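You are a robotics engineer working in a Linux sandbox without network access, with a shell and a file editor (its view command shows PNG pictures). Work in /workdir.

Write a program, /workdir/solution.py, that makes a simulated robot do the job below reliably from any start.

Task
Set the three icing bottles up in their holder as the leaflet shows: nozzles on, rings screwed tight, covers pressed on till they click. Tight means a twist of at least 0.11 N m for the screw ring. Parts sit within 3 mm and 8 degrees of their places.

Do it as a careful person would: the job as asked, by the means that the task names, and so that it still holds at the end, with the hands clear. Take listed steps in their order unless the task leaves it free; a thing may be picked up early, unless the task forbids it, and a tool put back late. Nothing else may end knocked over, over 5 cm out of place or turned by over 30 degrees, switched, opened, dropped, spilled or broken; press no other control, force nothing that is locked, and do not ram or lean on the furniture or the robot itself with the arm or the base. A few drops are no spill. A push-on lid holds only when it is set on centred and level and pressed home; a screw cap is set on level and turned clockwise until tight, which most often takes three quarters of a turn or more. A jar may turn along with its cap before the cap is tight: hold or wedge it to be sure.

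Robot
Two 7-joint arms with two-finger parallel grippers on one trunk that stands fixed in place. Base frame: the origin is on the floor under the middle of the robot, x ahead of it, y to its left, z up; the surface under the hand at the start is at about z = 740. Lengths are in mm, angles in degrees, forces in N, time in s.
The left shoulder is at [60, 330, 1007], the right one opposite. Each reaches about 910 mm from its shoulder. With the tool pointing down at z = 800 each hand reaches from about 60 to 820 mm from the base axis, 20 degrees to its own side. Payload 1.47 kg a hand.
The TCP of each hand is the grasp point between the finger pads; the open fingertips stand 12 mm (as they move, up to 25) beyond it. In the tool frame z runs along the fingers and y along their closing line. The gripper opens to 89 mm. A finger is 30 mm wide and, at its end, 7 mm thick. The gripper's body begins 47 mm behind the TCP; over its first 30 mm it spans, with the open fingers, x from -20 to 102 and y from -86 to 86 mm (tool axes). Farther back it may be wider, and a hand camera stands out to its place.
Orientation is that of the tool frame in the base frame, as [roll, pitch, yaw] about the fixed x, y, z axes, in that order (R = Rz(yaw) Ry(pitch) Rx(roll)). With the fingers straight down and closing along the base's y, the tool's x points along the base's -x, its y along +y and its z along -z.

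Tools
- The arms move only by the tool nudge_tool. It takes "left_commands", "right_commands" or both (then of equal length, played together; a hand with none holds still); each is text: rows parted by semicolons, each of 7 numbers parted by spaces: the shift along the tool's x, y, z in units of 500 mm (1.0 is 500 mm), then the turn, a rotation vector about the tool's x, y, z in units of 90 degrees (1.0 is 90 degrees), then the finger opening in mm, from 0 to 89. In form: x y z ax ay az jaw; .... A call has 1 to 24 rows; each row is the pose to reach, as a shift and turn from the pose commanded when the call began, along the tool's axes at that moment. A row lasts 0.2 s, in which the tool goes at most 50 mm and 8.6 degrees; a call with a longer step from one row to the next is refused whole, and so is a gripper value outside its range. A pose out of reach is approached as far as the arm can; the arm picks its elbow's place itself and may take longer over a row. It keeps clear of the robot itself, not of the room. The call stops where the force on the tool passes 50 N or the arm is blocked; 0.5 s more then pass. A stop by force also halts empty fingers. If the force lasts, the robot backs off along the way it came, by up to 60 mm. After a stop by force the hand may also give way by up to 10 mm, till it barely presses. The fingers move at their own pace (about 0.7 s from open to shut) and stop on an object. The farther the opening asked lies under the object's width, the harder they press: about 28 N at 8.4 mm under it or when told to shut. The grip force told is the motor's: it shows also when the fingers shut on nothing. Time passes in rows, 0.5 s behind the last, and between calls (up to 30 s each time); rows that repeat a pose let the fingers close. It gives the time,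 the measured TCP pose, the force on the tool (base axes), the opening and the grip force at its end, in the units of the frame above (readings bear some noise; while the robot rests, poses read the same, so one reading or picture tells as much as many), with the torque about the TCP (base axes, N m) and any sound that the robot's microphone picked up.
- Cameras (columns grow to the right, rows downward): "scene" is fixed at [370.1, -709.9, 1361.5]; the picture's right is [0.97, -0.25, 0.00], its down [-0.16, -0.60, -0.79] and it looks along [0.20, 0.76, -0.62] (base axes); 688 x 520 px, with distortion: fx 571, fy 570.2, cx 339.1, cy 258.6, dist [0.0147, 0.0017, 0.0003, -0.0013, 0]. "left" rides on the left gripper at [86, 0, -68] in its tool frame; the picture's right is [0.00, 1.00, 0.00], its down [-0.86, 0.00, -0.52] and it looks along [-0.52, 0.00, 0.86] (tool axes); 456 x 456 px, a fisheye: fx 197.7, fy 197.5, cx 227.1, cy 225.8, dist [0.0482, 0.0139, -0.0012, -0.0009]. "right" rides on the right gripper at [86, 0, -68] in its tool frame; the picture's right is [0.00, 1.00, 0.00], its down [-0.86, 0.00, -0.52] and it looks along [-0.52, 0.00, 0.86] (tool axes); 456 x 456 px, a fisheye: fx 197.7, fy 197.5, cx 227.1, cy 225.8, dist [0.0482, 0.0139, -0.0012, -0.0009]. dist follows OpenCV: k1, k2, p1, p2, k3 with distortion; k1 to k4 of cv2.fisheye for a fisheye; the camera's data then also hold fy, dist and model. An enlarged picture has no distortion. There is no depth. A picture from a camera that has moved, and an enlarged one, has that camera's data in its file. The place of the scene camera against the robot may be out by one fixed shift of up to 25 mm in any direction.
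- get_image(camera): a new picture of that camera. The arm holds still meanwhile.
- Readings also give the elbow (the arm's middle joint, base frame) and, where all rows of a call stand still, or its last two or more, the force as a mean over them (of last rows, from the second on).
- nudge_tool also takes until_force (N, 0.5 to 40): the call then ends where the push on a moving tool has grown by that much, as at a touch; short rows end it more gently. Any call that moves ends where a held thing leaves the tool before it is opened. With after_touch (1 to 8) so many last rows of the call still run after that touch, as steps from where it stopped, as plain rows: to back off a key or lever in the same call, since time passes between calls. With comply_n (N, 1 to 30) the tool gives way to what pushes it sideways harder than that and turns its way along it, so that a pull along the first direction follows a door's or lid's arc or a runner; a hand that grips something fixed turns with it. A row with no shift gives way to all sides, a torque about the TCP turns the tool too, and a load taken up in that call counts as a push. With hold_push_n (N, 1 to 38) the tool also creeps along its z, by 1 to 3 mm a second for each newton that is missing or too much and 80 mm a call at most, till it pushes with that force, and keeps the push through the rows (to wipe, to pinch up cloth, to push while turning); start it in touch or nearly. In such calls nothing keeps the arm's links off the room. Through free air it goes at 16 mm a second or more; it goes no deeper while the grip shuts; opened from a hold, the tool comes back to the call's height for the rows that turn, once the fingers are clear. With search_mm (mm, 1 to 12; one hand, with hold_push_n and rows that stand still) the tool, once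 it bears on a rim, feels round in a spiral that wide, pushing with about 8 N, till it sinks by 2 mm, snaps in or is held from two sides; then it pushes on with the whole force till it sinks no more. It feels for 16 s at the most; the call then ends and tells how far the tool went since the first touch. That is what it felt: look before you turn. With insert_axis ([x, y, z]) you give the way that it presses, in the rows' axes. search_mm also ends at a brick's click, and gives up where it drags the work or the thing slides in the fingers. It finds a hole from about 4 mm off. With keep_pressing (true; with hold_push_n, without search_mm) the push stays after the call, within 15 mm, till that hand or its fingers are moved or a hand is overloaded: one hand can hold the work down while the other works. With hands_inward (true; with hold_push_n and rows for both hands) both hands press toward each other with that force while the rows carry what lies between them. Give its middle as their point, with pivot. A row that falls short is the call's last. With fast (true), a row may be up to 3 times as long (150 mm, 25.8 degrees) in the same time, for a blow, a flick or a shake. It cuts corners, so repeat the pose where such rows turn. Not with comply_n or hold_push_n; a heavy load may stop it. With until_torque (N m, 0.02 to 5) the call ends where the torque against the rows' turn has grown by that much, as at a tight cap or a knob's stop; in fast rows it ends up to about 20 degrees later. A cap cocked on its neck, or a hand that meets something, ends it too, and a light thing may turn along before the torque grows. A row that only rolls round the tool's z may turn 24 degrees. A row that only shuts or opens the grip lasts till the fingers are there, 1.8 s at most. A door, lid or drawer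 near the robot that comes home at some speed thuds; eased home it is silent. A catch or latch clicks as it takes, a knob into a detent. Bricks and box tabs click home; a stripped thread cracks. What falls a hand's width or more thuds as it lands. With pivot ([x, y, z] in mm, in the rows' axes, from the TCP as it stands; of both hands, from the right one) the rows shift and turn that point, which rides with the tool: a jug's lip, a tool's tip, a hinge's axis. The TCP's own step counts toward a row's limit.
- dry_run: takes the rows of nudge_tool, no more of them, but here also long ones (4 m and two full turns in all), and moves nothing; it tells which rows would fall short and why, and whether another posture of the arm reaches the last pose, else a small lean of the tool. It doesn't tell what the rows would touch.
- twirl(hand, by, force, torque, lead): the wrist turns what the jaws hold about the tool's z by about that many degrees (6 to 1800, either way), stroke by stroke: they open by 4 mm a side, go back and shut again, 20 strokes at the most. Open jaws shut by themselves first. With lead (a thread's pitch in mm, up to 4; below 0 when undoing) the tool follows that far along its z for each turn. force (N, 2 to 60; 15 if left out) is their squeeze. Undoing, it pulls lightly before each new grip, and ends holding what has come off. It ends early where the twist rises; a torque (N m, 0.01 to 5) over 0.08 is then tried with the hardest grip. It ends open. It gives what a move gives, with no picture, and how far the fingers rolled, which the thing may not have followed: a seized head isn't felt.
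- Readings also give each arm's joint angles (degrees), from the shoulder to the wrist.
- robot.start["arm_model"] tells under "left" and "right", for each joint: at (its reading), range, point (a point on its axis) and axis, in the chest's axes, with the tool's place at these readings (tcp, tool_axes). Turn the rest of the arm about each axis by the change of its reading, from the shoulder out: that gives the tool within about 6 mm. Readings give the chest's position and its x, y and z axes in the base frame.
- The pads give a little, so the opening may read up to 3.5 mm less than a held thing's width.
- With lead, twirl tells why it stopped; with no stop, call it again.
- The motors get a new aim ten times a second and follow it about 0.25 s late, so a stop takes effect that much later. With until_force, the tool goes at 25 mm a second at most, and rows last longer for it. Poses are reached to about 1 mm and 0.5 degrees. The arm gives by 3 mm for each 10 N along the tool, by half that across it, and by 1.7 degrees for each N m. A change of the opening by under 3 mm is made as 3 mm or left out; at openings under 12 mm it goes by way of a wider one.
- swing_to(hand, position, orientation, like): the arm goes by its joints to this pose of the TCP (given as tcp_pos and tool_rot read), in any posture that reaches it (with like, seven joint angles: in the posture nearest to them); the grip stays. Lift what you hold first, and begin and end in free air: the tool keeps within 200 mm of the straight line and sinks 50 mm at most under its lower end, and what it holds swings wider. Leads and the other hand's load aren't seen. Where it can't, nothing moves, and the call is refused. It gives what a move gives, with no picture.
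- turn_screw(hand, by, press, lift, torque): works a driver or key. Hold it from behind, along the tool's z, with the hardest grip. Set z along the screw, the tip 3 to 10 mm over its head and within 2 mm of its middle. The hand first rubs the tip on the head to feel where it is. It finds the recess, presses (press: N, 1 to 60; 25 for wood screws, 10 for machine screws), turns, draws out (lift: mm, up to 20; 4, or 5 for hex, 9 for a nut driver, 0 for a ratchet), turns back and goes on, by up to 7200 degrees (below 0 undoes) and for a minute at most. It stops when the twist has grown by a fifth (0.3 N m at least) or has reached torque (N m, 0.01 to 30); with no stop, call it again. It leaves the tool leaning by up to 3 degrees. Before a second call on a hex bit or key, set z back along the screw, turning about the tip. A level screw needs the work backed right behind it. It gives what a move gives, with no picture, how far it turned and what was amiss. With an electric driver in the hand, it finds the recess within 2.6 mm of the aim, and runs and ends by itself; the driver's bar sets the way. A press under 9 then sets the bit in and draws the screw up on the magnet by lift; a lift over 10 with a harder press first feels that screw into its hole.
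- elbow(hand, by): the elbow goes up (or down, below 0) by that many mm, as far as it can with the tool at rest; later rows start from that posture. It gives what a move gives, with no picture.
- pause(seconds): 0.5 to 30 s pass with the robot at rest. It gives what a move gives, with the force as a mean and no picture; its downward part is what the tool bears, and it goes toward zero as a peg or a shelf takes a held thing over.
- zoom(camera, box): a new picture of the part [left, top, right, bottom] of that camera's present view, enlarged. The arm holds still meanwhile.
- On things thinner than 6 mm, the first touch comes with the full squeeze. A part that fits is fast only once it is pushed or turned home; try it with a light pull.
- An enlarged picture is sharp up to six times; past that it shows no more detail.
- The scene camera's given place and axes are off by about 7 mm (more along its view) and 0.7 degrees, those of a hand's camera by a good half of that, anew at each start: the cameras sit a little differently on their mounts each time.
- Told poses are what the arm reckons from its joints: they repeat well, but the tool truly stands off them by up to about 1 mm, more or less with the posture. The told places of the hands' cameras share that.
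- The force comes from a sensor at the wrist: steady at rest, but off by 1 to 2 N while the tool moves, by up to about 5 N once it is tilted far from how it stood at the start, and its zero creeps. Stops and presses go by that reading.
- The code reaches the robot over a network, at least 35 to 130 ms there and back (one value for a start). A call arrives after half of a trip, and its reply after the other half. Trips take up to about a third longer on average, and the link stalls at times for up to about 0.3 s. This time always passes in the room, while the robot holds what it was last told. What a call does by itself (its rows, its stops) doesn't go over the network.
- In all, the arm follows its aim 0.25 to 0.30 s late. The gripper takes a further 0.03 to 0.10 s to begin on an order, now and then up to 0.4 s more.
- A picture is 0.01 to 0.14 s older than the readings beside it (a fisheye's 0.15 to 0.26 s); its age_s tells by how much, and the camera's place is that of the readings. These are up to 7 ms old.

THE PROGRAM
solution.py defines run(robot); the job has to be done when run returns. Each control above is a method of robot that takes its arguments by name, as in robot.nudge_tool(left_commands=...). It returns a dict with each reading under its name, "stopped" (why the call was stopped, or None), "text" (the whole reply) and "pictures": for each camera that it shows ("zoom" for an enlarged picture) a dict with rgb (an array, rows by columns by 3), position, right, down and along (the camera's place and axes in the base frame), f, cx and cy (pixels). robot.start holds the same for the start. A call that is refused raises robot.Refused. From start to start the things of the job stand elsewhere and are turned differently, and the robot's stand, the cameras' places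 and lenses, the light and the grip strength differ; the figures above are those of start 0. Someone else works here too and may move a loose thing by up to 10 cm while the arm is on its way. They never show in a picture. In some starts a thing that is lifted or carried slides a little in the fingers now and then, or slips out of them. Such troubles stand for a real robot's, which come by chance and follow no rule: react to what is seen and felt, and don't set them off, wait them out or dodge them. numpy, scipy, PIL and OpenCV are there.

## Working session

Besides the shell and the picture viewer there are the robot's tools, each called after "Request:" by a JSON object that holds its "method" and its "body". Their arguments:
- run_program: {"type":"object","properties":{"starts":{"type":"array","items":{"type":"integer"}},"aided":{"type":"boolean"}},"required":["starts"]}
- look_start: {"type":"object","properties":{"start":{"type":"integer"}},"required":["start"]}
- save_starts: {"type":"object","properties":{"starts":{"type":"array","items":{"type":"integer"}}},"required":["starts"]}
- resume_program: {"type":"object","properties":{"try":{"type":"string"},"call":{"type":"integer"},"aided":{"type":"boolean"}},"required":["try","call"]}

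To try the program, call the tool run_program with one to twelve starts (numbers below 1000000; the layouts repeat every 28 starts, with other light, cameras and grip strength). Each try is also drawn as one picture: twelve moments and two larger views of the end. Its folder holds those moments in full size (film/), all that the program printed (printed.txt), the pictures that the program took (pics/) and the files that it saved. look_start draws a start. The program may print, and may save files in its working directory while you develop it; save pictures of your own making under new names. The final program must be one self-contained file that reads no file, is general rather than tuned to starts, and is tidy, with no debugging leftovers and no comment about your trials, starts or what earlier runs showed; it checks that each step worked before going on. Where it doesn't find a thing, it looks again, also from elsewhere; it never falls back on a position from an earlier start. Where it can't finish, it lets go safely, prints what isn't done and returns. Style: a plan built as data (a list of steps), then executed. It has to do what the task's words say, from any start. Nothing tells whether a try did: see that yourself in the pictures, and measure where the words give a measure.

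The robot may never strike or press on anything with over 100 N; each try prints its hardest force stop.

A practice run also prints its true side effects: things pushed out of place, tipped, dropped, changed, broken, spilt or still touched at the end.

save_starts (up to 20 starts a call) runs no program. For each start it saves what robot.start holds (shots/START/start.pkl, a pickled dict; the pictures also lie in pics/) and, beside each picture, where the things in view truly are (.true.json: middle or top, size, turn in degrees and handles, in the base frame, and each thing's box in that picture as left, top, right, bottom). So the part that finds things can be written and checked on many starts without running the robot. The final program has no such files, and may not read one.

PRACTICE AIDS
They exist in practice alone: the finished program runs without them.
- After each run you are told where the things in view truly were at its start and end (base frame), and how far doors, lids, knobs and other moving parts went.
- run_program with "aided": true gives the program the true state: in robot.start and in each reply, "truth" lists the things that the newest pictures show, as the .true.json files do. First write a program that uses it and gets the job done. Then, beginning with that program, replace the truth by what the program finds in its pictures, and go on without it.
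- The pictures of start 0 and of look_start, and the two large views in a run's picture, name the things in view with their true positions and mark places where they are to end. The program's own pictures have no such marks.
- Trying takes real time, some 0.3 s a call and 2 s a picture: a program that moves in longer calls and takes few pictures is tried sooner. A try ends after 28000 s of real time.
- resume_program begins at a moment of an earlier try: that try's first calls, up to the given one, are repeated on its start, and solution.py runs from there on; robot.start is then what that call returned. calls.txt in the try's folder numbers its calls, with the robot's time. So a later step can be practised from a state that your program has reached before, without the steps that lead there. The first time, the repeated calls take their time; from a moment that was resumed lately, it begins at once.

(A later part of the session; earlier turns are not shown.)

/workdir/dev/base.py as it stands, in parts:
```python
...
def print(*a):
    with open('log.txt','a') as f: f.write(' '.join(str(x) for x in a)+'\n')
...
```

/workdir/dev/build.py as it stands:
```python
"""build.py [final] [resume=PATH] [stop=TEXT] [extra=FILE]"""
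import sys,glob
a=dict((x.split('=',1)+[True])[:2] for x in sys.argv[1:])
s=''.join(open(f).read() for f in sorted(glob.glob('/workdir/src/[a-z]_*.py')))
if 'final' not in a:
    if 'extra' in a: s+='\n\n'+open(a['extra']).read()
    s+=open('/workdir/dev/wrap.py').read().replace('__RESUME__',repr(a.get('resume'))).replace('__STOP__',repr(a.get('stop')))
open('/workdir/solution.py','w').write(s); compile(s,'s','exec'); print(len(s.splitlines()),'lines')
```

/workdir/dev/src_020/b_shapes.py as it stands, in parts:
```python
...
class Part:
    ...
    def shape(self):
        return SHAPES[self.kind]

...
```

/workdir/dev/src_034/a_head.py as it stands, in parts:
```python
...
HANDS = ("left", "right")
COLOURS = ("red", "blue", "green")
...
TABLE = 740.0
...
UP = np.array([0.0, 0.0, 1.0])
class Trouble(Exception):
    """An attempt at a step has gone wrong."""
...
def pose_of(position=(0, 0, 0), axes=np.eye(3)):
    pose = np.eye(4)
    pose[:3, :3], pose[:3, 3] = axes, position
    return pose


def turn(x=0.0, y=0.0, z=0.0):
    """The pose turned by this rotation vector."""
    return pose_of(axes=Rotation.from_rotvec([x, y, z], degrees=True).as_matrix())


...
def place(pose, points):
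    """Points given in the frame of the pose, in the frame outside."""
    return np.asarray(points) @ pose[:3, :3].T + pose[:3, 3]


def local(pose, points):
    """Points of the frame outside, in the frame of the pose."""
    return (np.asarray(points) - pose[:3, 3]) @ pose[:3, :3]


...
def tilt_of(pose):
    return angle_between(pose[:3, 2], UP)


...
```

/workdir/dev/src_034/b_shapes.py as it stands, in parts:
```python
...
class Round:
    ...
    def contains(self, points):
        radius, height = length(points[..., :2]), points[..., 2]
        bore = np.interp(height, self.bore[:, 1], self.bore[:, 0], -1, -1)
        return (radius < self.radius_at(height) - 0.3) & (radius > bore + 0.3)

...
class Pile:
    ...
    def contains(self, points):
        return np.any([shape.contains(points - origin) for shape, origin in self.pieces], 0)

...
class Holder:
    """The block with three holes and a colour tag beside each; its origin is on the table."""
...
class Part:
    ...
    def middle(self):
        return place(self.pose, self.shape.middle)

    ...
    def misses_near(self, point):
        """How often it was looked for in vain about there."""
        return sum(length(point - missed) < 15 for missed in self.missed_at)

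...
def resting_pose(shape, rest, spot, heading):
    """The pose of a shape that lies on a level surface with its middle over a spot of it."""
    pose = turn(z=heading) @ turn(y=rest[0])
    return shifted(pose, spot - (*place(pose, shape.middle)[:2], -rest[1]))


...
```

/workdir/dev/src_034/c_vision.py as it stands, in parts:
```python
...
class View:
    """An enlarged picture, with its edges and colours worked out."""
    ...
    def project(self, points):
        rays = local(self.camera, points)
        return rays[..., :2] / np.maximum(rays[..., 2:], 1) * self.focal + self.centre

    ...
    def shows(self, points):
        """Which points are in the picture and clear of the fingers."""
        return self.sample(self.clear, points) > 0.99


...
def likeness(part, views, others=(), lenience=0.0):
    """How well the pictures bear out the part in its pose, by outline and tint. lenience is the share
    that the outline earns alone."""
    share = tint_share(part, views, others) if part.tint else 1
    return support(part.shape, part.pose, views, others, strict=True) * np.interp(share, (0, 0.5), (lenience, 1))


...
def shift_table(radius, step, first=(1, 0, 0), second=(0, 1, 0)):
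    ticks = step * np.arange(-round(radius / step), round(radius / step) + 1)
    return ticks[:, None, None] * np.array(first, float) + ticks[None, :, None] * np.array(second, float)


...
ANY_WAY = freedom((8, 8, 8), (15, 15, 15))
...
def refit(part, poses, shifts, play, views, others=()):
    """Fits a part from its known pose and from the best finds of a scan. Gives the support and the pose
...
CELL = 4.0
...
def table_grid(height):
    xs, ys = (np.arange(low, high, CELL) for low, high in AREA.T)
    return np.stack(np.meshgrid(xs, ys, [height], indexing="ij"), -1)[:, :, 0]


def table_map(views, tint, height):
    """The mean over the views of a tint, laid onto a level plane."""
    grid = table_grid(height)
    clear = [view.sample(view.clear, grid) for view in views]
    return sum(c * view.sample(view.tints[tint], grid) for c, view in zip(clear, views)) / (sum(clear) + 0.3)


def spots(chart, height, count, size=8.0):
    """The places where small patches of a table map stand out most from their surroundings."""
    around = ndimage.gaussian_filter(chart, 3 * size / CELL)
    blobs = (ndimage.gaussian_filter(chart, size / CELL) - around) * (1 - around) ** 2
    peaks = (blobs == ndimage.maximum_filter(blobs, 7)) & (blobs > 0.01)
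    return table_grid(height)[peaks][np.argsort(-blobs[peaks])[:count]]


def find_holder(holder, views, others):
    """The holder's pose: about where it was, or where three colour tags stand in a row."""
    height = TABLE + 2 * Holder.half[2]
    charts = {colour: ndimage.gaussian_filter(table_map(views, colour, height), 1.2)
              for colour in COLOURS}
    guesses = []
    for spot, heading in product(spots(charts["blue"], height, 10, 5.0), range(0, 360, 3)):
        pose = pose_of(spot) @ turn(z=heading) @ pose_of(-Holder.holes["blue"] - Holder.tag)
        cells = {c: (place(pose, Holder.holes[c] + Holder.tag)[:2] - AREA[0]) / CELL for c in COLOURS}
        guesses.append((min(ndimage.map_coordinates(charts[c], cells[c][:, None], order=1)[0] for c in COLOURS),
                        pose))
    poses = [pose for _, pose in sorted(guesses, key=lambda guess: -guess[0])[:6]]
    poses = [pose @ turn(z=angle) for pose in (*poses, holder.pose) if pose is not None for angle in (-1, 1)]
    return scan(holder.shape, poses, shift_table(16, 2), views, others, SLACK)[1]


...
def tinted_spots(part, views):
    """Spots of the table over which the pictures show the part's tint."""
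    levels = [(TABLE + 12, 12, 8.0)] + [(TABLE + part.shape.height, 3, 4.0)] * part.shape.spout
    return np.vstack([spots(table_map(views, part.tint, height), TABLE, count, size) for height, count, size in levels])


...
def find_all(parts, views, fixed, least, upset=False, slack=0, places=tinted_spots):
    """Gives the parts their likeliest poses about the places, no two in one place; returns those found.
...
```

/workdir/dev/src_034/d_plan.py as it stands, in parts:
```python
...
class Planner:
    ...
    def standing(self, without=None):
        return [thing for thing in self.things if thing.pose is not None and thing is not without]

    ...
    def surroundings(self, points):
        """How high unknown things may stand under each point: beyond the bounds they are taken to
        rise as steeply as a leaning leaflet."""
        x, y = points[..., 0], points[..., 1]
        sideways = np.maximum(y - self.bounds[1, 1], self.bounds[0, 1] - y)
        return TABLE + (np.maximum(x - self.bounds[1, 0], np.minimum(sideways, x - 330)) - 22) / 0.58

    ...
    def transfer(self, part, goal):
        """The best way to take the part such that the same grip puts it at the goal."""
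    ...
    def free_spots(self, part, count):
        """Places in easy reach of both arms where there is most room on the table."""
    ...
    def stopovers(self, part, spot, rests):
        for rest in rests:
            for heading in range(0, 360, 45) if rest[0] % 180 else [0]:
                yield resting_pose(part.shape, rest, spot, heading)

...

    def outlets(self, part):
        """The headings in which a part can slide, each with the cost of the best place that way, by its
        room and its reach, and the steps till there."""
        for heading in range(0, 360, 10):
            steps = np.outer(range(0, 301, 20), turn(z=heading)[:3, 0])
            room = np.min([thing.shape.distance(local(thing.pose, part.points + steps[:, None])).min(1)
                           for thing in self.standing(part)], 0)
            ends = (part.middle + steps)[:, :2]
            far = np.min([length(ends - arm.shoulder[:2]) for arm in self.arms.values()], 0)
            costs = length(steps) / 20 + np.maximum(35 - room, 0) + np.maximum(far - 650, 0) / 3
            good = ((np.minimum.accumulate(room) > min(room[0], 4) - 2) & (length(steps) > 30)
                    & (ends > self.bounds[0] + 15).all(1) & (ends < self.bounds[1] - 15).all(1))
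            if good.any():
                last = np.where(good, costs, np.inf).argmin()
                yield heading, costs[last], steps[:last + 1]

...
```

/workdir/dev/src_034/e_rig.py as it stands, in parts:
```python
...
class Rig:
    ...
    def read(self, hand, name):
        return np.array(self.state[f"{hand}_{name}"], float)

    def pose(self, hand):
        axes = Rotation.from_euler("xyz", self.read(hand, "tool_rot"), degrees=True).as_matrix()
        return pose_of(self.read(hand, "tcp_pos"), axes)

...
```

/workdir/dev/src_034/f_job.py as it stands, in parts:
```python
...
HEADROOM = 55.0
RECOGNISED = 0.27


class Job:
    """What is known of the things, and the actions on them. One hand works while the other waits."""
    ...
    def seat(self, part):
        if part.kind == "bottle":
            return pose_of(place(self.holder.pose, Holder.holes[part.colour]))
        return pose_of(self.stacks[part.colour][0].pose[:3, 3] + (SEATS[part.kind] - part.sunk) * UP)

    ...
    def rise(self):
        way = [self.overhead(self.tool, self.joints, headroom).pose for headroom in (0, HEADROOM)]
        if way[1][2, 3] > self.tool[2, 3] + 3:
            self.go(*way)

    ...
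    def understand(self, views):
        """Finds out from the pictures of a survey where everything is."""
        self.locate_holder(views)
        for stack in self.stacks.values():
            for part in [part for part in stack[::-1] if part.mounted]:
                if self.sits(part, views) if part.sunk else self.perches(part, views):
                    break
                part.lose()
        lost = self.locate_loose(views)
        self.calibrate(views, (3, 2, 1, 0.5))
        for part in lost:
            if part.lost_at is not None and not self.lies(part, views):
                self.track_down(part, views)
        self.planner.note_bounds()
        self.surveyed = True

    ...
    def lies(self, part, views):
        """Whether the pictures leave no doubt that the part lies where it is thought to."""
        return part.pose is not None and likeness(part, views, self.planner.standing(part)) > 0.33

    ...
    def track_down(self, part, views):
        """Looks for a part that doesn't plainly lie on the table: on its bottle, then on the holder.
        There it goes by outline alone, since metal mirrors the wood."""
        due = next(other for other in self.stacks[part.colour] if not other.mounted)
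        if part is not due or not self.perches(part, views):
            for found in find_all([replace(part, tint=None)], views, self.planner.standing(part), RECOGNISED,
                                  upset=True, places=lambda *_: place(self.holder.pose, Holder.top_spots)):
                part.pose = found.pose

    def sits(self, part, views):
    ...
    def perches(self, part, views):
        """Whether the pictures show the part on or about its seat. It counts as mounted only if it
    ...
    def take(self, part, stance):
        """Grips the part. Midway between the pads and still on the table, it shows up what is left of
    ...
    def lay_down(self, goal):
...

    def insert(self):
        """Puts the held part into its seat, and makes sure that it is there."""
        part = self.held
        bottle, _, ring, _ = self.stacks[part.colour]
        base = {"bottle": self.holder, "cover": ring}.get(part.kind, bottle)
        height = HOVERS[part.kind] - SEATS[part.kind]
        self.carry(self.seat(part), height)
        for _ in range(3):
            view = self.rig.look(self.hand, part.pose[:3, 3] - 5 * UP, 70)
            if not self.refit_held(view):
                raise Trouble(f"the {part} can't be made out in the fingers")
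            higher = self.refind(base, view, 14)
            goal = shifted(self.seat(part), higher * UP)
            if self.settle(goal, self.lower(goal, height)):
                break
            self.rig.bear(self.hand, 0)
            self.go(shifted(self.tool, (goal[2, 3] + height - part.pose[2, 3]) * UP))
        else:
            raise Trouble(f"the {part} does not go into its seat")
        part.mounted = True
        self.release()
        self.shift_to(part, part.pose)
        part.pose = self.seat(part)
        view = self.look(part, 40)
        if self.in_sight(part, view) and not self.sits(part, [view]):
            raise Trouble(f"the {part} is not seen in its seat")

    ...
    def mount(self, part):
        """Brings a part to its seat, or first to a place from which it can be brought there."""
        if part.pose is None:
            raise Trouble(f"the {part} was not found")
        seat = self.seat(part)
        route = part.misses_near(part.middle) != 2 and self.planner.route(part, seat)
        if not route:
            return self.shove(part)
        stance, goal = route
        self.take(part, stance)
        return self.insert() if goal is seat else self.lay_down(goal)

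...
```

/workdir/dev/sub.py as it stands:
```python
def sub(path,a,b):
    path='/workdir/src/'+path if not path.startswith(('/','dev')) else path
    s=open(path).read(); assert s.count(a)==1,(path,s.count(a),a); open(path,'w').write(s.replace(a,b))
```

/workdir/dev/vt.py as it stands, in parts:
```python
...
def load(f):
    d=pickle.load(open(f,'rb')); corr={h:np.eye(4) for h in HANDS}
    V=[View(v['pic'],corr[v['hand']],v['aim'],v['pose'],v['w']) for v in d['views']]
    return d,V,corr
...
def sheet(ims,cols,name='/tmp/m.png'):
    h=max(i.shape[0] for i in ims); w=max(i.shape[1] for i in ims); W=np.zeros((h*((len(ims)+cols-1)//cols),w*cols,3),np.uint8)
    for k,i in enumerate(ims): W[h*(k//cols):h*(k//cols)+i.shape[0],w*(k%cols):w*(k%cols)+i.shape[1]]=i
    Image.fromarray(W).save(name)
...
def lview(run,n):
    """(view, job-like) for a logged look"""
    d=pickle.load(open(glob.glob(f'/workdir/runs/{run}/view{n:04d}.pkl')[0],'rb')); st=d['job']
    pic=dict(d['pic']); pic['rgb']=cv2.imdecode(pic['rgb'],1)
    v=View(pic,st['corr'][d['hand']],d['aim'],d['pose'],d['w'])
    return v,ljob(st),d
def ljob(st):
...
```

```bash
cd /workdir && cat dev/vt.py; python3 - <<'E'
import pickle,numpy as np,sys
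src=''.join(open(f).read() for f in sorted(__import__('glob').glob('/workdir/src/[a-z]_*.py')))
exec(src)
st=pickle.load(open('shots/149/start.pkl','rb'))
print([k for k in st])
st=dict(st); st["pictures"]={h:{**st["pictures"][h],"rgb":[0]*len(st["pictures"][h]["rgb"])} for h in HANDS}
class R: start=st
job=Job(R)
job.holder.pose=pose_of((483,51,740))@turn(z=160)
P=job.parts
for c in COLOURS:
    for p in job.stacks[c][:2]: p.pose=job.seat(p); p.mounted=True
r=P['ring','red']; r.sunk=7.5; r.pose=job.seat(r); r.mounted=r.fastened=True
P['ring','green'].pose=pose_of((444,-206,740))
P['ring','blue'].lost_at=np.array([485,45,895.])
for c,(x,y,h) in dict(red=(699,-307,176),blue=(682,-128,-4),green=(599,-118,-28)).items():
    p=P['cover',c]; p.pose=resting_pose(p.shape,p.shape.rests[0],np.array([x,y,740.]),h)
for p in job.planner.standing(): print(p,p.middle.round())
d=dict(parts=[(p.pose,p.mounted,p.fastened,p.missed_at,p.sunk,p.lost_at) for p in job.planner.things],bounds=np.array([[350.,-335],[785,195]]),corr=job.rig.corrections,
 jaws=dict(left=89.,right=0.),held=None,grip=None,hand='right',flags=(1,False,False),state={k:v for k,v in st.items() if k!='pictures'},start=st,n=224,unloaded=np.zeros(3))
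pickle.dump(d,open('dev/state149.pkl','wb'))
E
python3 dev/build.py resume=/workdir/dev/state149.pkl stop="mount"
```

```text
"""offline helpers"""
import sys,pickle,json,glob,time,numpy as np,cv2,types
from PIL import Image
S=types.ModuleType('S'); sys.modules['S']=S
exec(compile(''.join(open(f).read() for f in sorted(glob.glob('/workdir/src/[a-z]_*.py'))),'sol','exec'),S.__dict__)
from S import *
NAMES=[('holder','wooden'),('bottle','red'),('round','red'),('bottle','blue'),('star','blue'),('bottle','green'),('grass','green'),('ring','red'),('cover','red'),('ring','blue'),('cover','blue'),('ring','green'),('cover','green')]
TINT={'round':'silver','star':'gold','grass':'black'}
def true_parts(things):
    th=[t for t in things if any(k in t['name'] for k in ('bottle','nozzle','screw ring'))]; assert len(th)==13,len(th)
    out=[]
    for (k,c),t in zip(NAMES,th):
        p=Part(k,c,TINT.get(k,c)); ce=np.array(t['centre'])
        if k=='holder': p.pose=pose_of((ce[0],ce[1],740))@turn(z=t['yaw'])
        else:
            T=turn(z=t['yaw'])@turn(y=t['tilt']); p.pose=shifted(T,ce-place(T,p.shape.middle))
            if t['tilt']==0 and ce[2]<793: p.pose[2,3]=740
            if k=='cover' and t['tilt']>80: p.pose=resting_pose(p.shape,p.shape.rests[0],ce,t['yaw'])
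        out.append(p)
    return out
def load(f):
    d=pickle.load(open(f,'rb')); corr={h:np.eye(4) for h in HANDS}
    V=[View(v['pic'],corr[v['hand']],v['aim'],v['pose'],v['w']) for v in d['views']]
    return d,V,corr
def overlay(view,parts,sc=2,crop=None):
    im=cv2.resize((255*(view.rgb/255.)**.8).astype(np.uint8),None,fx=sc,fy=sc,interpolation=cv2.INTER_CUBIC)
    cs,_=cv2.findContours(cv2.resize((view.clear<.5).astype(np.uint8),None,fx=sc,fy=sc,interpolation=0),cv2.RETR_LIST,cv2.CHAIN_APPROX_NONE); cv2.drawContours(im,cs,-1,(0,255,255),1)
    for p in parts:
        L=outline(p.shape,p.pose,view,[o for o in parts if o is not p])
        for u in view.project(L.points): cv2.circle(im,tuple(int(round(((v+.5)*sc-.5)*16)) for v in u),16,(255,0,255),-1,cv2.LINE_AA,4)
    return im
def sheet(ims,cols,name='/tmp/m.png'):
    h=max(i.shape[0] for i in ims); w=max(i.shape[1] for i in ims); W=np.zeros((h*((len(ims)+cols-1)//cols),w*cols,3),np.uint8)
    for k,i in enumerate(ims): W[h*(k//cols):h*(k//cols)+i.shape[0],w*(k%cols):w*(k%cols)+i.shape[1]]=i
    Image.fromarray(W).save(name)
def cshow(corr): return ' '.join(f"{h[0]}:{np.round(c[:3,3],1)}{np.round(Rotation.from_matrix(c[:3,:3]).as_rotvec(degrees=True),2)}" for h,c in corr.items())
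np.set_printoptions(suppress=True,linewidth=200)
def lview(run,n):
    """(view, job-like) for a logged look"""
    d=pickle.load(open(glob.glob(f'/workdir/runs/{run}/view{n:04d}.pkl')[0],'rb')); st=d['job']
    pic=dict(d['pic']); pic['rgb']=cv2.imdecode(pic['rgb'],1)
    v=View(pic,st['corr'][d['hand']],d['aim'],d['pose'],d['w'])
    return v,ljob(st),d
def ljob(st):
    if isinstance(st,str): st=pickle.load(open(glob.glob('/workdir/runs/'+st)[0],'rb'))
    job=Job(types.SimpleNamespace(start=st['start']))
    for p,x in zip(job.planner.things,st['parts']): p.pose,p.mounted,p.fastened,p.missed_at,p.sunk,p.lost_at=(*x,TRAVEL.get(p.kind,0)*x[2],None)[:6] if len(x)==4 else (*x,None)[:6]
    job.planner.bounds=st['bounds']; job.rig.jaws=st['jaws']; job.rig.state.update(st['state'])
    for h in HANDS: job.rig.corrections[h][:]=st['corr'][h]
    job.held=None if st['held'] is None else job.planner.things[st['held']]; job.grip=st['grip']; job.hand=st['hand']
    job.surveys,job.surveyed,job.inspected=st['flags']
    return job
['stopped', 'text', 'time', 'left_tcp_pos', 'left_tool_rot', 'left_ft_force', 'left_wrist_torque', 'left_grip_width', 'left_finger_force', 'left_joint angles', 'left_elbow', 'right_tcp_pos', 'right_tool_rot', 'right_ft_force', 'right_wrist_torque', 'right_grip_width', 'right_finger_force', 'right_joint angles', 'right_elbow', 'chest position', 'chest axes', 'pictures', 'arm_model']
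wooden holder [483.  51. 755.]
red bottle [563.  22. 797.]
round nozzle [563.  22. 856.]
red ring [563.  22. 836.]
red cover [ 699. -307.  755.]
blue bottle [483.  51. 797.]
star nozzle [483.  51. 856.]
blue cover [ 682. -128.  755.]
green bottle [403.  80. 797.]
grass nozzle [403.  80. 854.]
green ring [ 444. -206.  752.]
green cover [ 599. -118.  755.]
1881 lines
```

Request:
{"method": "resume_program", "body": {"try": "034_start149", "call": 224, "aided": true}}

```text
start 149: the program ran to its end; ended at 366 s after 35 calls; force stops 0; side effects: none; picture: runs/036_start149/film.png
truly, at the start (base frame, mm): bottle holder middle [482.0, 51.0, 755.0], turned 160.0 degrees; icing bottle middle [751.0, -26.0, 791.0], turned -76.0 degrees; round nozzle middle [661.0, -214.0, 758.0], turned -141.0 degrees; icing bottle middle [763.0, 56.0, 791.0], turned 144.0 degrees; star nozzle middle [660.0, 41.0, 759.0], turned 134.0 degrees; icing bottle middle [665.0, 120.0, 791.0], turned -166.0 degrees; grass nozzle middle [512.0, 182.0, 756.0], turned -4.0 degrees; screw ring middle [524.0, -316.0, 753.0], turned 109.0 degrees; nozzle cover middle [699.0, -307.0, 756.0], turned 176.0 degrees; screw ring middle [556.0, -199.0, 753.0], turned 101.0 degrees; nozzle cover middle [682.0, -128.0, 756.0], turned -4.0 degrees; screw ring middle [444.0, -206.0, 753.0], turned -56.0 degrees; nozzle cover middle [599.0, -118.0, 756.0], turned -28.0 degrees; folded blue t-shirt middle [588.0, 371.0, 771.0], turned -89.0 degrees; folded blue t-shirt middle [598.0, 375.0, 750.0], turned -91.0 degrees; stitch wheel middle [568.0, -428.0, 763.0], turned -90.0 degrees
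truly, at the end (base frame, mm): bottle holder middle [483.0, 51.0, 755.0], turned 160.0 degrees; icing bottle middle [563.0, 22.0, 797.0], turned 66.0 degrees; round nozzle middle [563.0, 22.0, 856.0], turned -14.0 degrees; icing bottle middle [483.0, 51.0, 797.0], turned 143.0 degrees; star nozzle middle [535.0, 126.0, 749.0], turned -40.0 degrees; icing bottle middle [403.0, 80.0, 797.0], turned -90.0 degrees; grass nozzle middle [403.0, 80.0, 854.0], turned 42.0 degrees; screw ring middle [563.0, 22.0, 836.0], turned -169.0 degrees; nozzle cover middle [699.0, -307.0, 756.0], turned 176.0 degrees; screw ring middle [488.0, 46.0, 843.0], turned 53.0 degrees; nozzle cover middle [682.0, -128.0, 756.0], turned -4.0 degrees; screw ring middle [444.0, -206.0, 753.0], turned -56.0 degrees; nozzle cover middle [599.0, -118.0, 756.0], turned -28.0 degrees; folded blue t-shirt middle [588.0, 371.0, 771.0], turned -89.0 degrees; folded blue t-shirt middle [598.0, 375.0, 750.0], turned -91.0 degrees; edge wheel middle [568.0, -512.0, 763.0], turned -90.0 degrees
```

```bash
cd /workdir && grep -v "look\|swing" runs/036_start149/log.txt | cut -c1-220; python3 - <<'E'
import sys; sys.path.insert(0,'dev')
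from vt import *
fs=sorted(glob.glob('runs/036_start149/view*.pkl')); 
d=pickle.load(open(fs[2],'rb')); print([t for t in d['truth'] if 'ring' in t['name']])
ims=[]
for f in fs[2::3]:
    v,job,d=lview('036_start149',int(f[-8:-4])); c=v.project(np.array([488,46,843.])).astype(int); r=int(45/v.pixel*.8)
    im=cv2.copyMakeBorder(v.rgb,r,r,r,r,0)[c[1]:c[1]+2*r,c[0]:c[0]+2*r]
    if im.size: ims.append(cv2.resize(im,(380,380),interpolation=cv2.INTER_CUBIC))
sheet(ims,4)
E
```

```text
== take_stock() [call 224, t=0]
  let_go() 
    #225 338.1 nudge r n=1 d=[0.0, 0.0, -0.0] a=[-0.0, 0.0, -0.0] j=41  p= [482.6, 48.2, 920.0] [179.9, -0.2, 0.1] F= [0.2, -0.6, -0.5] T= [0.09, 0.06, 0.0] w= 41.5 0.1 q= [40, 21, 3, 98, -1, 61, 43]  
  survey() 
    #226 339.4 nudge r n=3 d=[0.2, 0.1, -46.6] a=[-0.0, -0.0, 0.0] j=41  p= [482.9, 47.8, 966.2] [179.9, -0.2, 0.1] F= [0.1, -0.4, -0.7] T= [0.05, 0.03, 0.01] w= 41.5 0.1 q= [40, 19, 3, 93, -1, 68, 42]  
    park() 
    -> sits(red ring) True like=0.57 off=[0.0, 0.0, 0.0] err=[0.4, -0.8, 0.0] ttilt=0
    -> perches(star nozzle) False mounted=True like=0.18 tilt=False err=[-43.8, -79.7, 107.5] ttilt=102
    -> perches(blue bottle) True mounted=True like=0.39 tilt=0.0 err=[0.4, -1.4, 0.0] ttilt=0
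    -> perches(grass nozzle) True mounted=True like=0.63 tilt=0.0 err=[0.4, -0.6, 0.2] ttilt=0
    track_down(blue ring) 
  -> survey() 
      wooden holder ([483.0, 50.1, 755.0], 0) m=False err=[0.0, -0.9, 0.0] ttilt=0
      red bottle ([563.4, 21.2, 797.0], 0) m=True err=[0.4, -0.8, 0.0] ttilt=0
      round nozzle ([563.4, 21.2, 856.0], 0) m=True err=[0.4, -0.8, 0.0] ttilt=0
      red ring ([563.4, 21.2, 836.0], 0) m=True err=[0.4, -0.8, 0.0] ttilt=0
      red cover ([699.4, -309.1, 755.4], 96) m=False err=[0.4, -2.1, -0.6] ttilt=96
      blue bottle ([483.4, 49.9, 797.0], 0) m=True err=[0.4, -1.1, 0.0] ttilt=0
      star nozzle ([535.1, 123.6, 748.5], 103) m=False err=[0.1, -2.4, -0.5] ttilt=102
      blue ring None m=False 
      blue cover ([682.4, -129.3, 755.4], 96) m=False err=[0.4, -1.3, -0.6] ttilt=96
      green bottle ([403.4, 79.4, 797.0], 0) m=True err=[0.4, -0.6, 0.0] ttilt=0
      grass nozzle ([403.4, 79.4, 854.2], 0) m=True err=[0.4, -0.6, 0.2] ttilt=0
      green ring ([443.6, -206.3, 752.5], 0) m=False err=[-0.4, -0.3, -0.5] ttilt=0
      green cover ([598.9, -119.1, 755.4], 96) m=False err=[-0.1, -1.1, -0.6] ttilt=96
stopped as asked
END calls=259 sim=366 real=111
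[{'name': 'screw ring', 'centre': [563.0, 22.0, 836.0], 'size': [38.0, 38.0, 25.0], 'yaw': -169.0, 'tilt': 0, 'foot_top_z': [824.0, 849.0]}, {'name': 'screw ring', 'centre': [488.0, 46.0, 843.0], 'size': [38.0, 38.0, 25.0], 'yaw': 53.0, 'tilt': 30, 'foot_top_z': [822.0, 863.0]}, {'name': 'screw ring', 'centre': [444.0, -206.0, 753.0], 'size': [38.0, 38.0, 25.0], 'yaw': -56.0, 'tilt': 0, 'foot_top_z': [740.0, 765.0]}]
```

View /tmp/m.png

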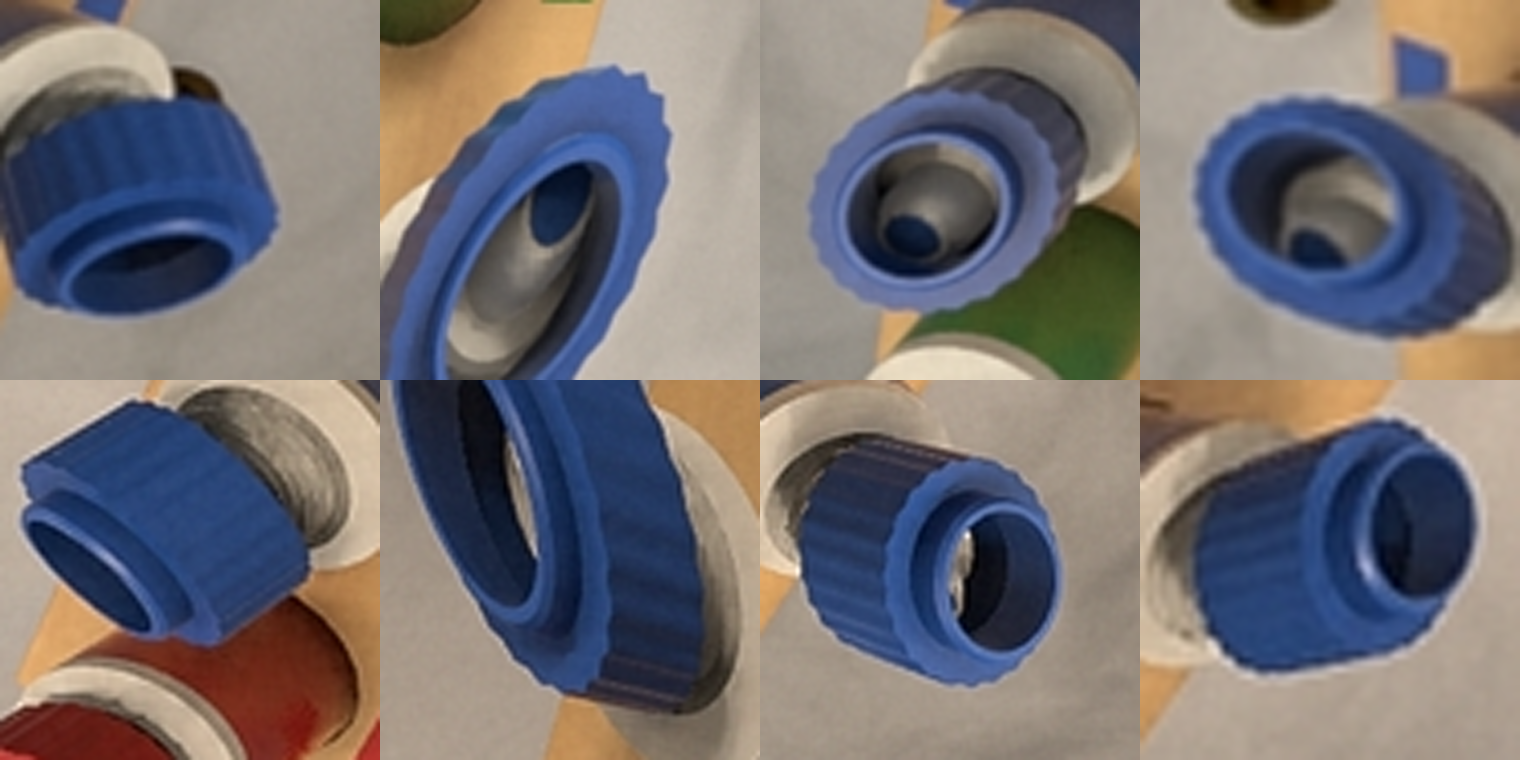

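```bash
cd /workdir && nproc && cat > dev/q1.py <<'E'
import sys; sys.path.insert(0,'/workdir/dev')
from vt import *
def survey_views(run,first=None,n=24):
    fs=sorted(glob.glob(f'/workdir/runs/{run}/view*.pkl')); ns=[int(f[-8:-4]) for f in fs]
    ns=[k for k in ns if first is None or k>=first][:n]
    job=ljob(pickle.load(open(sorted(f for f in glob.glob(f'/workdir/runs/{run}/state*.pkl') if int(f[-8:-4])>=ns[-1])[0],'rb')))
    V=[]
    for k in ns:
        d=pickle.load(open(f'/workdir/runs/{run}/view{k:04d}.pkl','rb')); pic=dict(d['pic']); pic['rgb']=cv2.imdecode(pic['rgb'],1)
        V.append(View(pic,job.rig.corrections[d['hand']],d['aim'],d['pose'],d['w']))
    return job,V,d['truth']
if __name__=='__main__':
    job,V,tr=survey_views('036_start149')
    for tint in ('blue','red','green','gold','silver','black'):
        t=time.time()
        hs=np.arange(TABLE+10,TABLE+150,2*CELL)
        vol=np.stack([table_map(V,tint,h) for h in hs]); grid=np.stack([table_grid(h) for h in hs])
        for size in (8,):
            sm=ndimage.gaussian_filter(vol,(size/8,size/CELL,size/CELL))-ndimage.gaussian_filter(vol,(size/8,3*size/CELL,3*size/CELL))
            pk=(sm==ndimage.maximum_filter(sm,(5,7,7)))
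            o=np.argsort(-sm[pk])[:7]
            print(tint,size,[(grid[pk][i].astype(int).tolist(),round(float(sm[pk][i]),2)) for i in o],round(time.time()-t,1))
E
python3 dev/q1.py
```

```text
2
blue 8 [([684, -128, 758], 0.54), ([484, 48, 846], 0.47), ([520, 360, 886], 0.36), ([500, 300, 750], 0.36), ([520, 280, 886], 0.35), ([568, 364, 886], 0.35), ([836, 280, 878], 0.35)] 1.9
red 8 [([696, -308, 750], 0.53), ([564, 20, 822], 0.51), ([708, -260, 886], 0.4), ([864, -56, 798], 0.36), ([876, -204, 798], 0.36), ([568, 20, 758], 0.36), ([876, -52, 830], 0.32)] 0.8
green 8 [([604, -120, 758], 0.55), ([448, -196, 750], 0.38), ([580, -132, 878], 0.35), ([876, -140, 830], 0.35), ([856, -136, 798], 0.33), ([876, -296, 798], 0.33), ([844, -144, 886], 0.32)] 0.8
gold 8 [([560, -336, 886], 0.47), ([560, -364, 846], 0.46), ([572, -428, 750], 0.44), ([736, -400, 798], 0.44), ([532, 120, 750], 0.42), ([600, 36, 766], 0.42), ([752, -424, 750], 0.41)] 0.8
silver 8 [([656, -392, 750], 0.32), ([748, -440, 798], 0.32), ([564, 20, 862], 0.31), ([780, -396, 750], 0.3), ([820, -284, 750], 0.3), ([528, -388, 750], 0.29), ([684, -284, 750], 0.28)] 0.8
black 8 [([404, 80, 846], 0.48), ([264, -132, 886], 0.41), ([240, 348, 750], 0.4), ([240, 156, 782], 0.37), ([268, 172, 878], 0.37), ([240, 308, 750], 0.36), ([240, -108, 750], 0.33)] 0.8
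```

```bash
cd /workdir && python3 - <<'E'
import sys; sys.path.insert(0,'dev')
from sub import sub
sub('c_vision.py','''def table_map(views, tint, height):
    """The mean over the views of a tint, laid onto a level plane."""
    grid = table_grid(height)
    clear''','''def tint_map(views, tint, grid):
    """The mean over the views of a tint, at the points of a grid."""
    clear''')
sub('c_vision.py','''    """The places where small patches of a table map stand out most from their surroundings."""
    around = ndimage.gaussian_filter(chart, 3 * size / CELL)''','''    """The points of a grid at which small patches of its map stand out most from their surroundings."""
    around = ndimage.gaussian_filter(chart, 3 * size / CELL)''')
sub('c_vision.py','def spots(chart, height, count, size=8.0):','def spots(chart, grid, count, size=8.0):')
sub('c_vision.py','return table_grid(height)[peaks]','return grid[peaks]')
sub('c_vision.py','''    height = TABLE + 2 * Holder.half[2]
    charts = {colour: ndimage.gaussian_filter(table_map(views, colour, height), 1.2)
              for colour in COLOURS}''','''    grid = table_grid(TABLE + 2 * Holder.half[2])
    charts = {colour: ndimage.gaussian_filter(tint_map(views, colour, grid), 1.2) for colour in COLOURS}''')
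sub('c_vision.py','spots(charts["blue"], height, 10, 5.0)','spots(charts["blue"], grid, 10, 5.0)')
sub('c_vision.py','''    return np.vstack([spots(table_map(views, part.tint, height), TABLE, count, size) for height, count, size in levels])''',
'''    return np.vstack([spots(tint_map(views, part.tint, table_grid(height)), table_grid(TABLE), count, size)
                      for height, count, size in levels])''')
E
cat >> src/c_vision.py <<'E'


def attitudes(step, most=180):
    """Turns that lean a part's axis every way, about so many degrees apart."""
    return [turn(*tilt * place(turn(z=heading), (1, 0, 0))) for tilt in range(0, most + 1, step)
            for heading in np.linspace(0, 360, 1 + int(355 / step * np.sin(np.radians(tilt))), endpoint=False)]


def find_caught(part, holder, views, others):
    """How a part may be caught on the holder or its bottles, or lean on them, at any slant. Gives the best
    score and pose."""
    grid = place(holder.pose, np.moveaxis(np.mgrid[-172:173:CELL, -88:89:CELL, 8:150:CELL], 0, -1))
    patch, found = pose_of(-np.mean(part.shape.paint) * UP), [(0.0, None)]
    for spot in spots(tint_map(views, part.tint, grid), grid, 4):
        near = [view for view in views if view.shows(spot[None])[0]]
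        trial = replace(part, pose=pose_of(spot) @ patch)
        for turns, step in ((attitudes(20), 2.5), (attitudes(6, 18), 1.5)):
            shifts = shift_table(4 * step, step).reshape(-1, 1, 3) + np.outer(step * np.arange(-4, 5), UP)
            poses = [trial.pose @ np.linalg.inv(patch) @ lean @ patch for lean in turns]
            trial.pose = refit(trial, poses, shifts, ANY_WAY, near, others)[1]
        found.append((likeness(trial, near, others), trial.pose))
        DBG(spot, found[-1], trial)
    return max(found, key=lambda find: find[0])
E
cat > dev/q2.py <<'E'
import sys; sys.path.insert(0,'/workdir/dev')
from q1 import *
t0=time.time()
S.DBG=lambda spot,f,tr: print('   ',spot.round(),round(f[0],2),tr.middle.round(1),round(tilt_of(tr.pose)),round(time.time()-t0))
if __name__=='__main__':
    job,V,tr=survey_views('036_start149')
    print(len(attitudes(20)),len(attitudes(6,18)))
    for key in [('ring','blue'),('cover','red'),('star','blue')]:
        p=job.parts[key]; print(p)
        find_caught(p,job.holder,V,job.planner.standing(p))
E
python3 dev/q2.py
```

```text
108 40
blue ring
    [483.  50. 848.] 0.55 [488.5  45.9 842.5] 30 12
    [517. 131. 888.] 0.04 [518.  130.4 890.9] 5 18
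    [497.  88. 784.] 0.08 [501.8  78.8 770.2] 120 27
    [642. -16. 868.] 0.01 [641.9 -16.2 871.9] 2 33
red cover
    [566.  20. 828.] 0.46 [564.2  17.8 828.9] 7 45
    [566.  20. 764.] 0.0 [566.5  22.  759.4] 35 52
    [574.  55. 764.] 0.13 [564.8  44.1 753.6] 80 62
    [560.  39. 792.] 0.18 [563.   21.4 782.8] 29 71
star nozzle
    [532. 126. 748.] 0.44 [535.1 123.8 749.7] 102 78
    [603.  40. 764.] 0.43 [591.7  32.1 760.6] 84 84
    [637.  88. 888.] 0.05 [637.6  91.5 892. ] 6 90
    [362. 150. 888.] 0.21 [364.8 139.9 894.8] 86 91
```

```bash
cd /workdir && cat > dev/q2.py <<'E'
import sys; sys.path.insert(0,'/workdir/dev')
from q1 import *
t0=time.time()
def dbg(spot,f,tr):
    near=[v for v in V if v.shows(spot[None])[0]]
    inside=np.any([o.shape.contains(local(o.pose,tr.points)) for o in job.planner.standing(p)],0).mean()
    print('   ',spot.round(),round(f[0],2),'bare',round(likeness(tr,near),2),'inside',round(inside,2),tr.middle.round(1),round(tilt_of(tr.pose)),round(time.time()-t0))
S.DBG=dbg
if __name__=='__main__':
    job,V,tr=survey_views(sys.argv[1],int(sys.argv[2]))
    for key in sys.argv[3:]:
        p=job.parts[tuple(key.split(':'))]; print(p, None if p.pose is None else p.middle.round())
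        find_caught(p,job.holder,V,job.planner.standing(p))
E
(python3 dev/q2.py 036_start149 0 ring:blue cover:red star:blue cover:blue > /tmp/a.txt &  python3 dev/q2.py 036_start149 0 ring:green cover:green round:red grass:green > /tmp/b.txt; wait; cat /tmp/a.txt /tmp/b.txt)
```

```text
blue ring None
    [483.  50. 848.] 0.55 bare 0.55 inside 0.0 [488.5  45.9 842.5] 30 13
    [517. 131. 888.] 0.04 bare 0.04 inside 0.0 [518.  130.4 890.9] 5 18
    [497.  88. 784.] 0.08 bare 0.06 inside 0.47 [501.8  78.8 770.2] 120 28
    [642. -16. 868.] 0.01 bare 0.01 inside 0.0 [641.9 -16.2 871.9] 2 35
red cover [ 699. -309.  755.]
    [566.  20. 828.] 0.46 bare 0.29 inside 0.47 [564.2  17.8 828.9] 7 47
    [566.  20. 764.] 0.0 bare 0.07 inside 0.73 [566.5  22.  759.4] 35 53
    [574.  55. 764.] 0.13 bare 0.07 inside 0.55 [564.8  44.1 753.6] 80 62
    [560.  39. 792.] 0.18 bare 0.08 inside 0.89 [563.   21.4 782.8] 29 71
star nozzle [535. 124. 749.]
    [532. 126. 748.] 0.44 bare 0.4 inside 0.0 [535.1 123.8 749.7] 102 78
    [603.  40. 764.] 0.43 bare 0.06 inside 0.82 [591.7  32.1 760.6] 84 84
    [637.  88. 888.] 0.05 bare 0.05 inside 0.0 [637.6  91.5 892. ] 6 89
    [362. 150. 888.] 0.21 bare 0.21 inside 0.0 [364.8 139.9 894.8] 86 91
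blue cover [ 682. -129.  755.]
    [483.  50. 848.] 0.24 bare 0.24 inside 0.19 [485.3  49.6 837.2] 37 101
    [517. 131. 888.] 0.03 bare 0.03 inside 0.0 [516.6 130.1 888.6] 5 106
    [497.  88. 784.] 0.03 bare 0.04 inside 0.15 [497.7  87.8 784.9] 3 116
    [642. -16. 868.] 0.01 bare 0.01 inside 0.0 [643.7 -15.1 867.6] 2 123
green ring [ 444. -206.  752.]
    [416. 113. 764.] 0.0 bare 0.05 inside 0.78 [409.7  98.7 751.2] 62 9
    [402.  84. 768.] 0.0 bare 0.03 inside 0.69 [400.5  91.1 752.3] 154 15
    [600. -86. 788.] 0.04 bare 0.04 inside 0.0 [599.6 -85.6 791.2] 1 24
    [583.   9. 888.] 0.02 bare 0.02 inside 0.01 [571.4   1.2 883.4] 61 29
green cover [ 599. -119.  755.]
    [416. 113. 764.] 0.08 bare 0.04 inside 0.7 [410.6 101.1 773. ] 72 37
    [402.  84. 768.] 0.0 bare 0.04 inside 0.79 [402.9  80.3 766.1] 52 43
    [600. -86. 788.] 0.03 bare 0.03 inside 0.0 [599.3 -85.9 787.4] 1 49
    [583.   9. 888.] 0.01 bare 0.01 inside 0.0 [581.6  10.3 889.8] 3 54
round nozzle [563.  21. 856.]
    [562.  21. 860.] 0.46 bare 0.39 inside 0.0 [563.7  20.9 855.8] 0 61
    [487.  49. 748.] 0.0 bare 0.01 inside 0.12 [486.8  48.7 751.5] 0 64
    [566.  79. 772.] 0.06 bare 0.08 inside 0.0 [571.1  74.4 773.3] 72 72
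    [376.  38. 748.] 0.0 bare 0.01 inside 0.56 [370.5  54.  743.7] 96 75
grass nozzle [403.  79. 854.]
    [404.  79. 844.] 0.62 bare 0.62 inside 0.0 [403.4  79.4 853.8] 0 79
    [423. 106. 888.] 0.1 bare 0.1 inside 0.0 [428.2 108.5 889.4] 3 82
    [368.  37. 768.] 0.0 bare 0.0 inside 0.49 [369.5  54.2 747.2] 76 86
    [360.  27. 748.] 0.0 bare 0.04 inside 0.0 [361.1  37.7 726.7] 116 88
```

```bash
cd /workdir && grep -h "perches(.* ring\|perches(.* cover" runs/0[23]*/log.txt | cut -c1-150 | sort | uniq | head -30; echo; grep -n "survey()$\|survey() $" runs/033_start13[4-9]/log.txt | head -5; for s in 136 137 138 139 144; do echo $s; grep -n "== take_stock" runs/033_start$s/log.txt; done
```

```text
      -> perches(blue cover) False mounted=False like=0.38 tilt=False 
      -> perches(green cover) False mounted=False like=0.43 tilt=False 
      -> perches(green cover) False mounted=False like=0.47 tilt=False 
      -> perches(red ring) False mounted=False like=0.12 tilt=False 
    -> perches(red cover) True mounted=True like=0.06 tilt=0.0 err=[-1.6, 0.5, -0.1] ttilt=0

runs/033_start134/log.txt:3:  survey() 
runs/033_start134/log.txt:32:  -> survey() 
runs/033_start134/log.txt:219:  survey() 
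runs/033_start134/log.txt:257:  -> survey() 
runs/033_start134/log.txt:886:  survey() 
136
1:== take_stock() [call 0, t=0]
241:== take_stock() [call 115, t=180]
367:== take_stock() [call 179, t=284]
918:== take_stock() [call 512, t=802]
1115:== take_stock() [call 617, t=973]
137
1:== take_stock() [call 0, t=0]
157:== take_stock() [call 78, t=120]
794:== take_stock() [call 456, t=722]
138
1:== take_stock() [call 0, t=0]
267:== take_stock() [call 129, t=199]
813:== take_stock() [call 523, t=822]
1182:== take_stock() [call 781, t=1196]
1259:== take_stock() [call 823, t=1271]
139
1:== take_stock() [call 0, t=0]
286:== take_stock() [call 134, t=192]
630:== take_stock() [call 352, t=546]
895:== take_stock() [call 509, t=810]
144
1:== take_stock() [call 0, t=0]
116:== take_stock() [call 54, t=83]
769:== take_stock() [call 460, t=705]
890:== take_stock() [call 531, t=803]
1057:== take_stock() [call 626, t=942]
```

```bash
cd /workdir && cat > dev/q3.py <<'E'
import sys; sys.path.insert(0,'/workdir/dev')
from q1 import *
for run,first in (('033_start138',523),('033_start136',512),('033_start139',509),('033_start144',460),('033_start139',352)):
    job,V,tr=survey_views(run,first)
    for c in COLOURS:
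        b,n,r,cv=job.stacks[c]
        if not r.mounted or cv.mounted: continue
        others=[o for o in job.planner.standing(n) if o is not r]
        print(run,first,c,'sunk',round(r.sunk,1),'nozzle without ring %.2f with %.2f'%(likeness(n,V,others,.5),likeness(n,V,others+[r],.5)),'ring %.2f'%likeness(r,V,job.planner.standing(r),.5), 'ring w/o nozzle %.2f'%likeness(r,V,[o for o in job.planner.standing(r) if o is not n],.5),flush=True)
E
python3 dev/q3.py
```

```text
033_start138 523 red sunk 7.5 nozzle without ring 0.39 with 0.43 ring 0.55 ring w/o nozzle 0.49
033_start138 523 blue sunk 7.5 nozzle without ring 0.46 with 0.49 ring 0.55 ring w/o nozzle 0.48
033_start138 523 green sunk 1.5 nozzle without ring 0.16 with 0.30 ring 0.53 ring w/o nozzle 0.46
033_start136 512 red sunk 7.5 nozzle without ring 0.36 with 0.44 ring 0.57 ring w/o nozzle 0.47
033_start136 512 blue sunk 7.5 nozzle without ring 0.44 with 0.51 ring 0.55 ring w/o nozzle 0.47
033_start136 512 green sunk 7.5 nozzle without ring 0.37 with 0.51 ring 0.53 ring w/o nozzle 0.48
033_start139 509 red sunk 7.5 nozzle without ring 0.41 with 0.44 ring 0.58 ring w/o nozzle 0.48
033_start139 509 blue sunk 7.5 nozzle without ring 0.44 with 0.51 ring 0.58 ring w/o nozzle 0.43
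033_start139 509 green sunk 7.5 nozzle without ring 0.34 with 0.45 ring 0.56 ring w/o nozzle 0.45
033_start144 460 blue sunk 7.5 nozzle without ring 0.43 with 0.47 ring 0.53 ring w/o nozzle 0.41
033_start144 460 green sunk 7.5 nozzle without ring 0.39 with 0.43 ring 0.49 ring w/o nozzle 0.41
033_start139 352 red sunk 7.5 nozzle without ring 0.40 with 0.47 ring 0.60 ring w/o nozzle 0.49
033_start139 352 blue sunk 7.5 nozzle without ring 0.45 with 0.50 ring 0.60 ring w/o nozzle 0.47
```

```bash
cd /workdir && python3 - <<'E'
import sys,re; sys.path.insert(0,'dev')
from sub import sub
s=open('src/c_vision.py').read()
s=s[:s.index('def attitudes(')]+'''def leans(step, most=180):
    """Turns that lean an axis every way, about so many degrees apart."""
    return [turn(*place(turn(z=heading), (tilt, 0, 0))) for tilt in range(0, most + 1, step)
            for heading in np.linspace(0, 360, 1 + int(355 / step * np.sin(np.radians(tilt))), endpoint=False)]


def find_caught(part, holder, views, others):
    """How a part may be caught on the holder or on a bottle, at any slant: the best score and pose."""
    grid = place(holder.pose, np.moveaxis(np.mgrid[-172:173:CELL, -88:89:CELL, 8:150:CELL], 0, -1))
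    patch, found = pose_of(np.mean(part.shape.paint) * UP), [(0.0, None)]
    for spot in spots(tint_map(views, part.tint, grid), grid, 4):
        near = [view for view in views if view.shows(spot[None])[0]]
        trial = replace(part, pose=pose_of(spot - patch[:3, 3]))
        for turns, step in ((leans(20), 2.5), (leans(6, 18), 1.5)):
            poses = [trial.pose @ patch @ lean @ np.linalg.inv(patch) for lean in turns]
            trial.pose = refit(trial, poses, step * (np.indices((9, 9, 9)).T.reshape(81, 9, 3) - 4), ANY_WAY,
                               near, others)[1]
        core = trial.middle + 0.93 * (trial.points - trial.middle)
        clash = np.any([core[:, 2] < TABLE, *(other.shape.contains(local(other.pose, core)) for other in others)], 0)
        found.append((likeness(trial, near, others) * (1 - clash.mean()) * 0.75 ** part.misses_near(trial.middle),
                      trial.pose))
    return max(found, key=lambda find: find[0])
'''
open('src/c_vision.py','w').write(s)
sub('f_job.py','''        for part in lost:
            if part.lost_at is not None and not self.lies(part, views):''','''        for part in lost[::-1]:
            if part.lost_at is not None and not self.lies(part, views):''')
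sub('f_job.py','''        """Looks for a part that doesn't plainly lie on the table: on its bottle, then on the holder.
        There it goes by outline alone, since metal mirrors the wood."""
        due = next(other for other in self.stacks[part.colour] if not other.mounted)
        if part is not due or not self.perches(part, views):
            for found in find_all([replace(part, tint=None)], views, self.planner.standing(part), RECOGNISED,
                                  upset=True, places=lambda *_: place(self.holder.pose, Holder.top_spots)):
                part.pose = found.pose
''','''        """Looks for a part that doesn't plainly lie on the table: in its seat, then caught anywhere about
        the holder, then on its top. There it goes by outline alone, since metal mirrors the wood."""
        due = next(other for other in self.stacks[part.colour] if not other.mounted)
        if (part is due and self.perches(part, views)) or part.sunk:
            return
        others = self.planner.standing(part)
        score, pose = find_caught(part, self.holder, views, others)
        if score > PLAIN:
            part.pose = pose
            return
        for found in find_all([replace(part, tint=None)], views, others, RECOGNISED, upset=True,
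                              places=lambda *_: place(self.holder.pose, Holder.top_spots)):
            part.pose = found.pose
''')
sub('f_job.py','RECOGNISED = 0.27\n','RECOGNISED, PLAIN = 0.27, 0.33\n')
sub('f_job.py','self.planner.standing(part)) > 0.33','self.planner.standing(part)) > PLAIN')
sub('f_job.py','''        """Brings a part to its seat, or first to a place from which it can be brought there."""
        if part.pose''','''        """Brings a part to its seat, or first to a place from which it can be brought there. Whatever is
        caught on a bottle has to come off before."""
        for other in self.planner.standing():
            if not other.mounted and other.middle[2] > TABLE + 80:
                return self.put_aside(other)
        if part.pose''')
sub('f_job.py','''    def insert(self):''','''    def put_aside(self, part):
        """Lifts a part off a bottle, which may disturb what is under it, and puts it on the table."""
        stance, goal = self.planner.aside(part)
        self.take(part, stance)
        self.rise()
        self.lay_down(goal)
        self.surveyed = False

    def insert(self):''')
sub('d_plan.py','''    def outlets(self, part):''','''    def aside(self, part):
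        """How to take the part and where to put it, to have it out of the way."""
        ways = [(self.transfer(part, goal), goal) for spot in self.free_spots(part, 3)
                for goal in self.stopovers(part, spot, part.shape.rests[:2])]
        if not any(np.isfinite(stance.cost) for stance, _ in ways):
            raise Trouble(f"no arm can take the {part} away")
        return min(ways, key=lambda way: way[0].cost)

    def outlets(self, part):''')
E
cat > dev/q2.py <<'E'
import sys; sys.path.insert(0,'/workdir/dev')
from q1 import *
if __name__=='__main__':
    job,V,tr=survey_views(sys.argv[1],int(sys.argv[2]))
    for key in sys.argv[3:]:
        t0=time.time(); p=job.parts[tuple(key.split(':'))]
        sc,pose=find_caught(p,job.holder,V,job.planner.standing(p))
        print(sys.argv[1],p, None if p.pose is None else p.middle.round(), 'found %.2f'%sc, None if pose is None else (place(pose,p.shape.middle).round(1),round(tilt_of(pose))), round(time.time()-t0),flush=True)
E
(python3 dev/q2.py 036_start149 0 ring:blue cover:red star:blue bottle:blue  > /tmp/a.txt &  python3 dev/q2.py 033_start138 523 ring:green grass:green cover:green cover:blue > /tmp/b.txt; wait; cat /tmp/a.txt /tmp/b.txt)
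```

```text
036_start149 blue ring None found 0.55 (array([488.5,  45.9, 842.5]), 30) 33
036_start149 red cover [ 699. -309.  755.] found 0.18 (array([564.2,  17.8, 828.9]), 7) 37
036_start149 star nozzle [535. 124. 749.] found 0.44 (array([535.1, 123.8, 749.7]), 102) 22
036_start149 blue bottle [483.  50. 797.] found 0.11 (array([484. ,  49.8, 858.3]), 1) 43
033_start138 green ring [819.  95. 842.] found 0.54 (array([818.7,  95.2, 841.9]), 0) 19
033_start138 grass nozzle [819.  95. 854.] found 0.36 (array([818.7,  95. , 854.4]), 2) 14
033_start138 green cover [ 494. -162.  755.] found 0.11 (array([911.5,  43.4, 785.6]), 57) 17
033_start138 blue cover [ 750. -159.  755.] found 0.10 (array([735.1,  88.8, 829.1]), 2) 18
```

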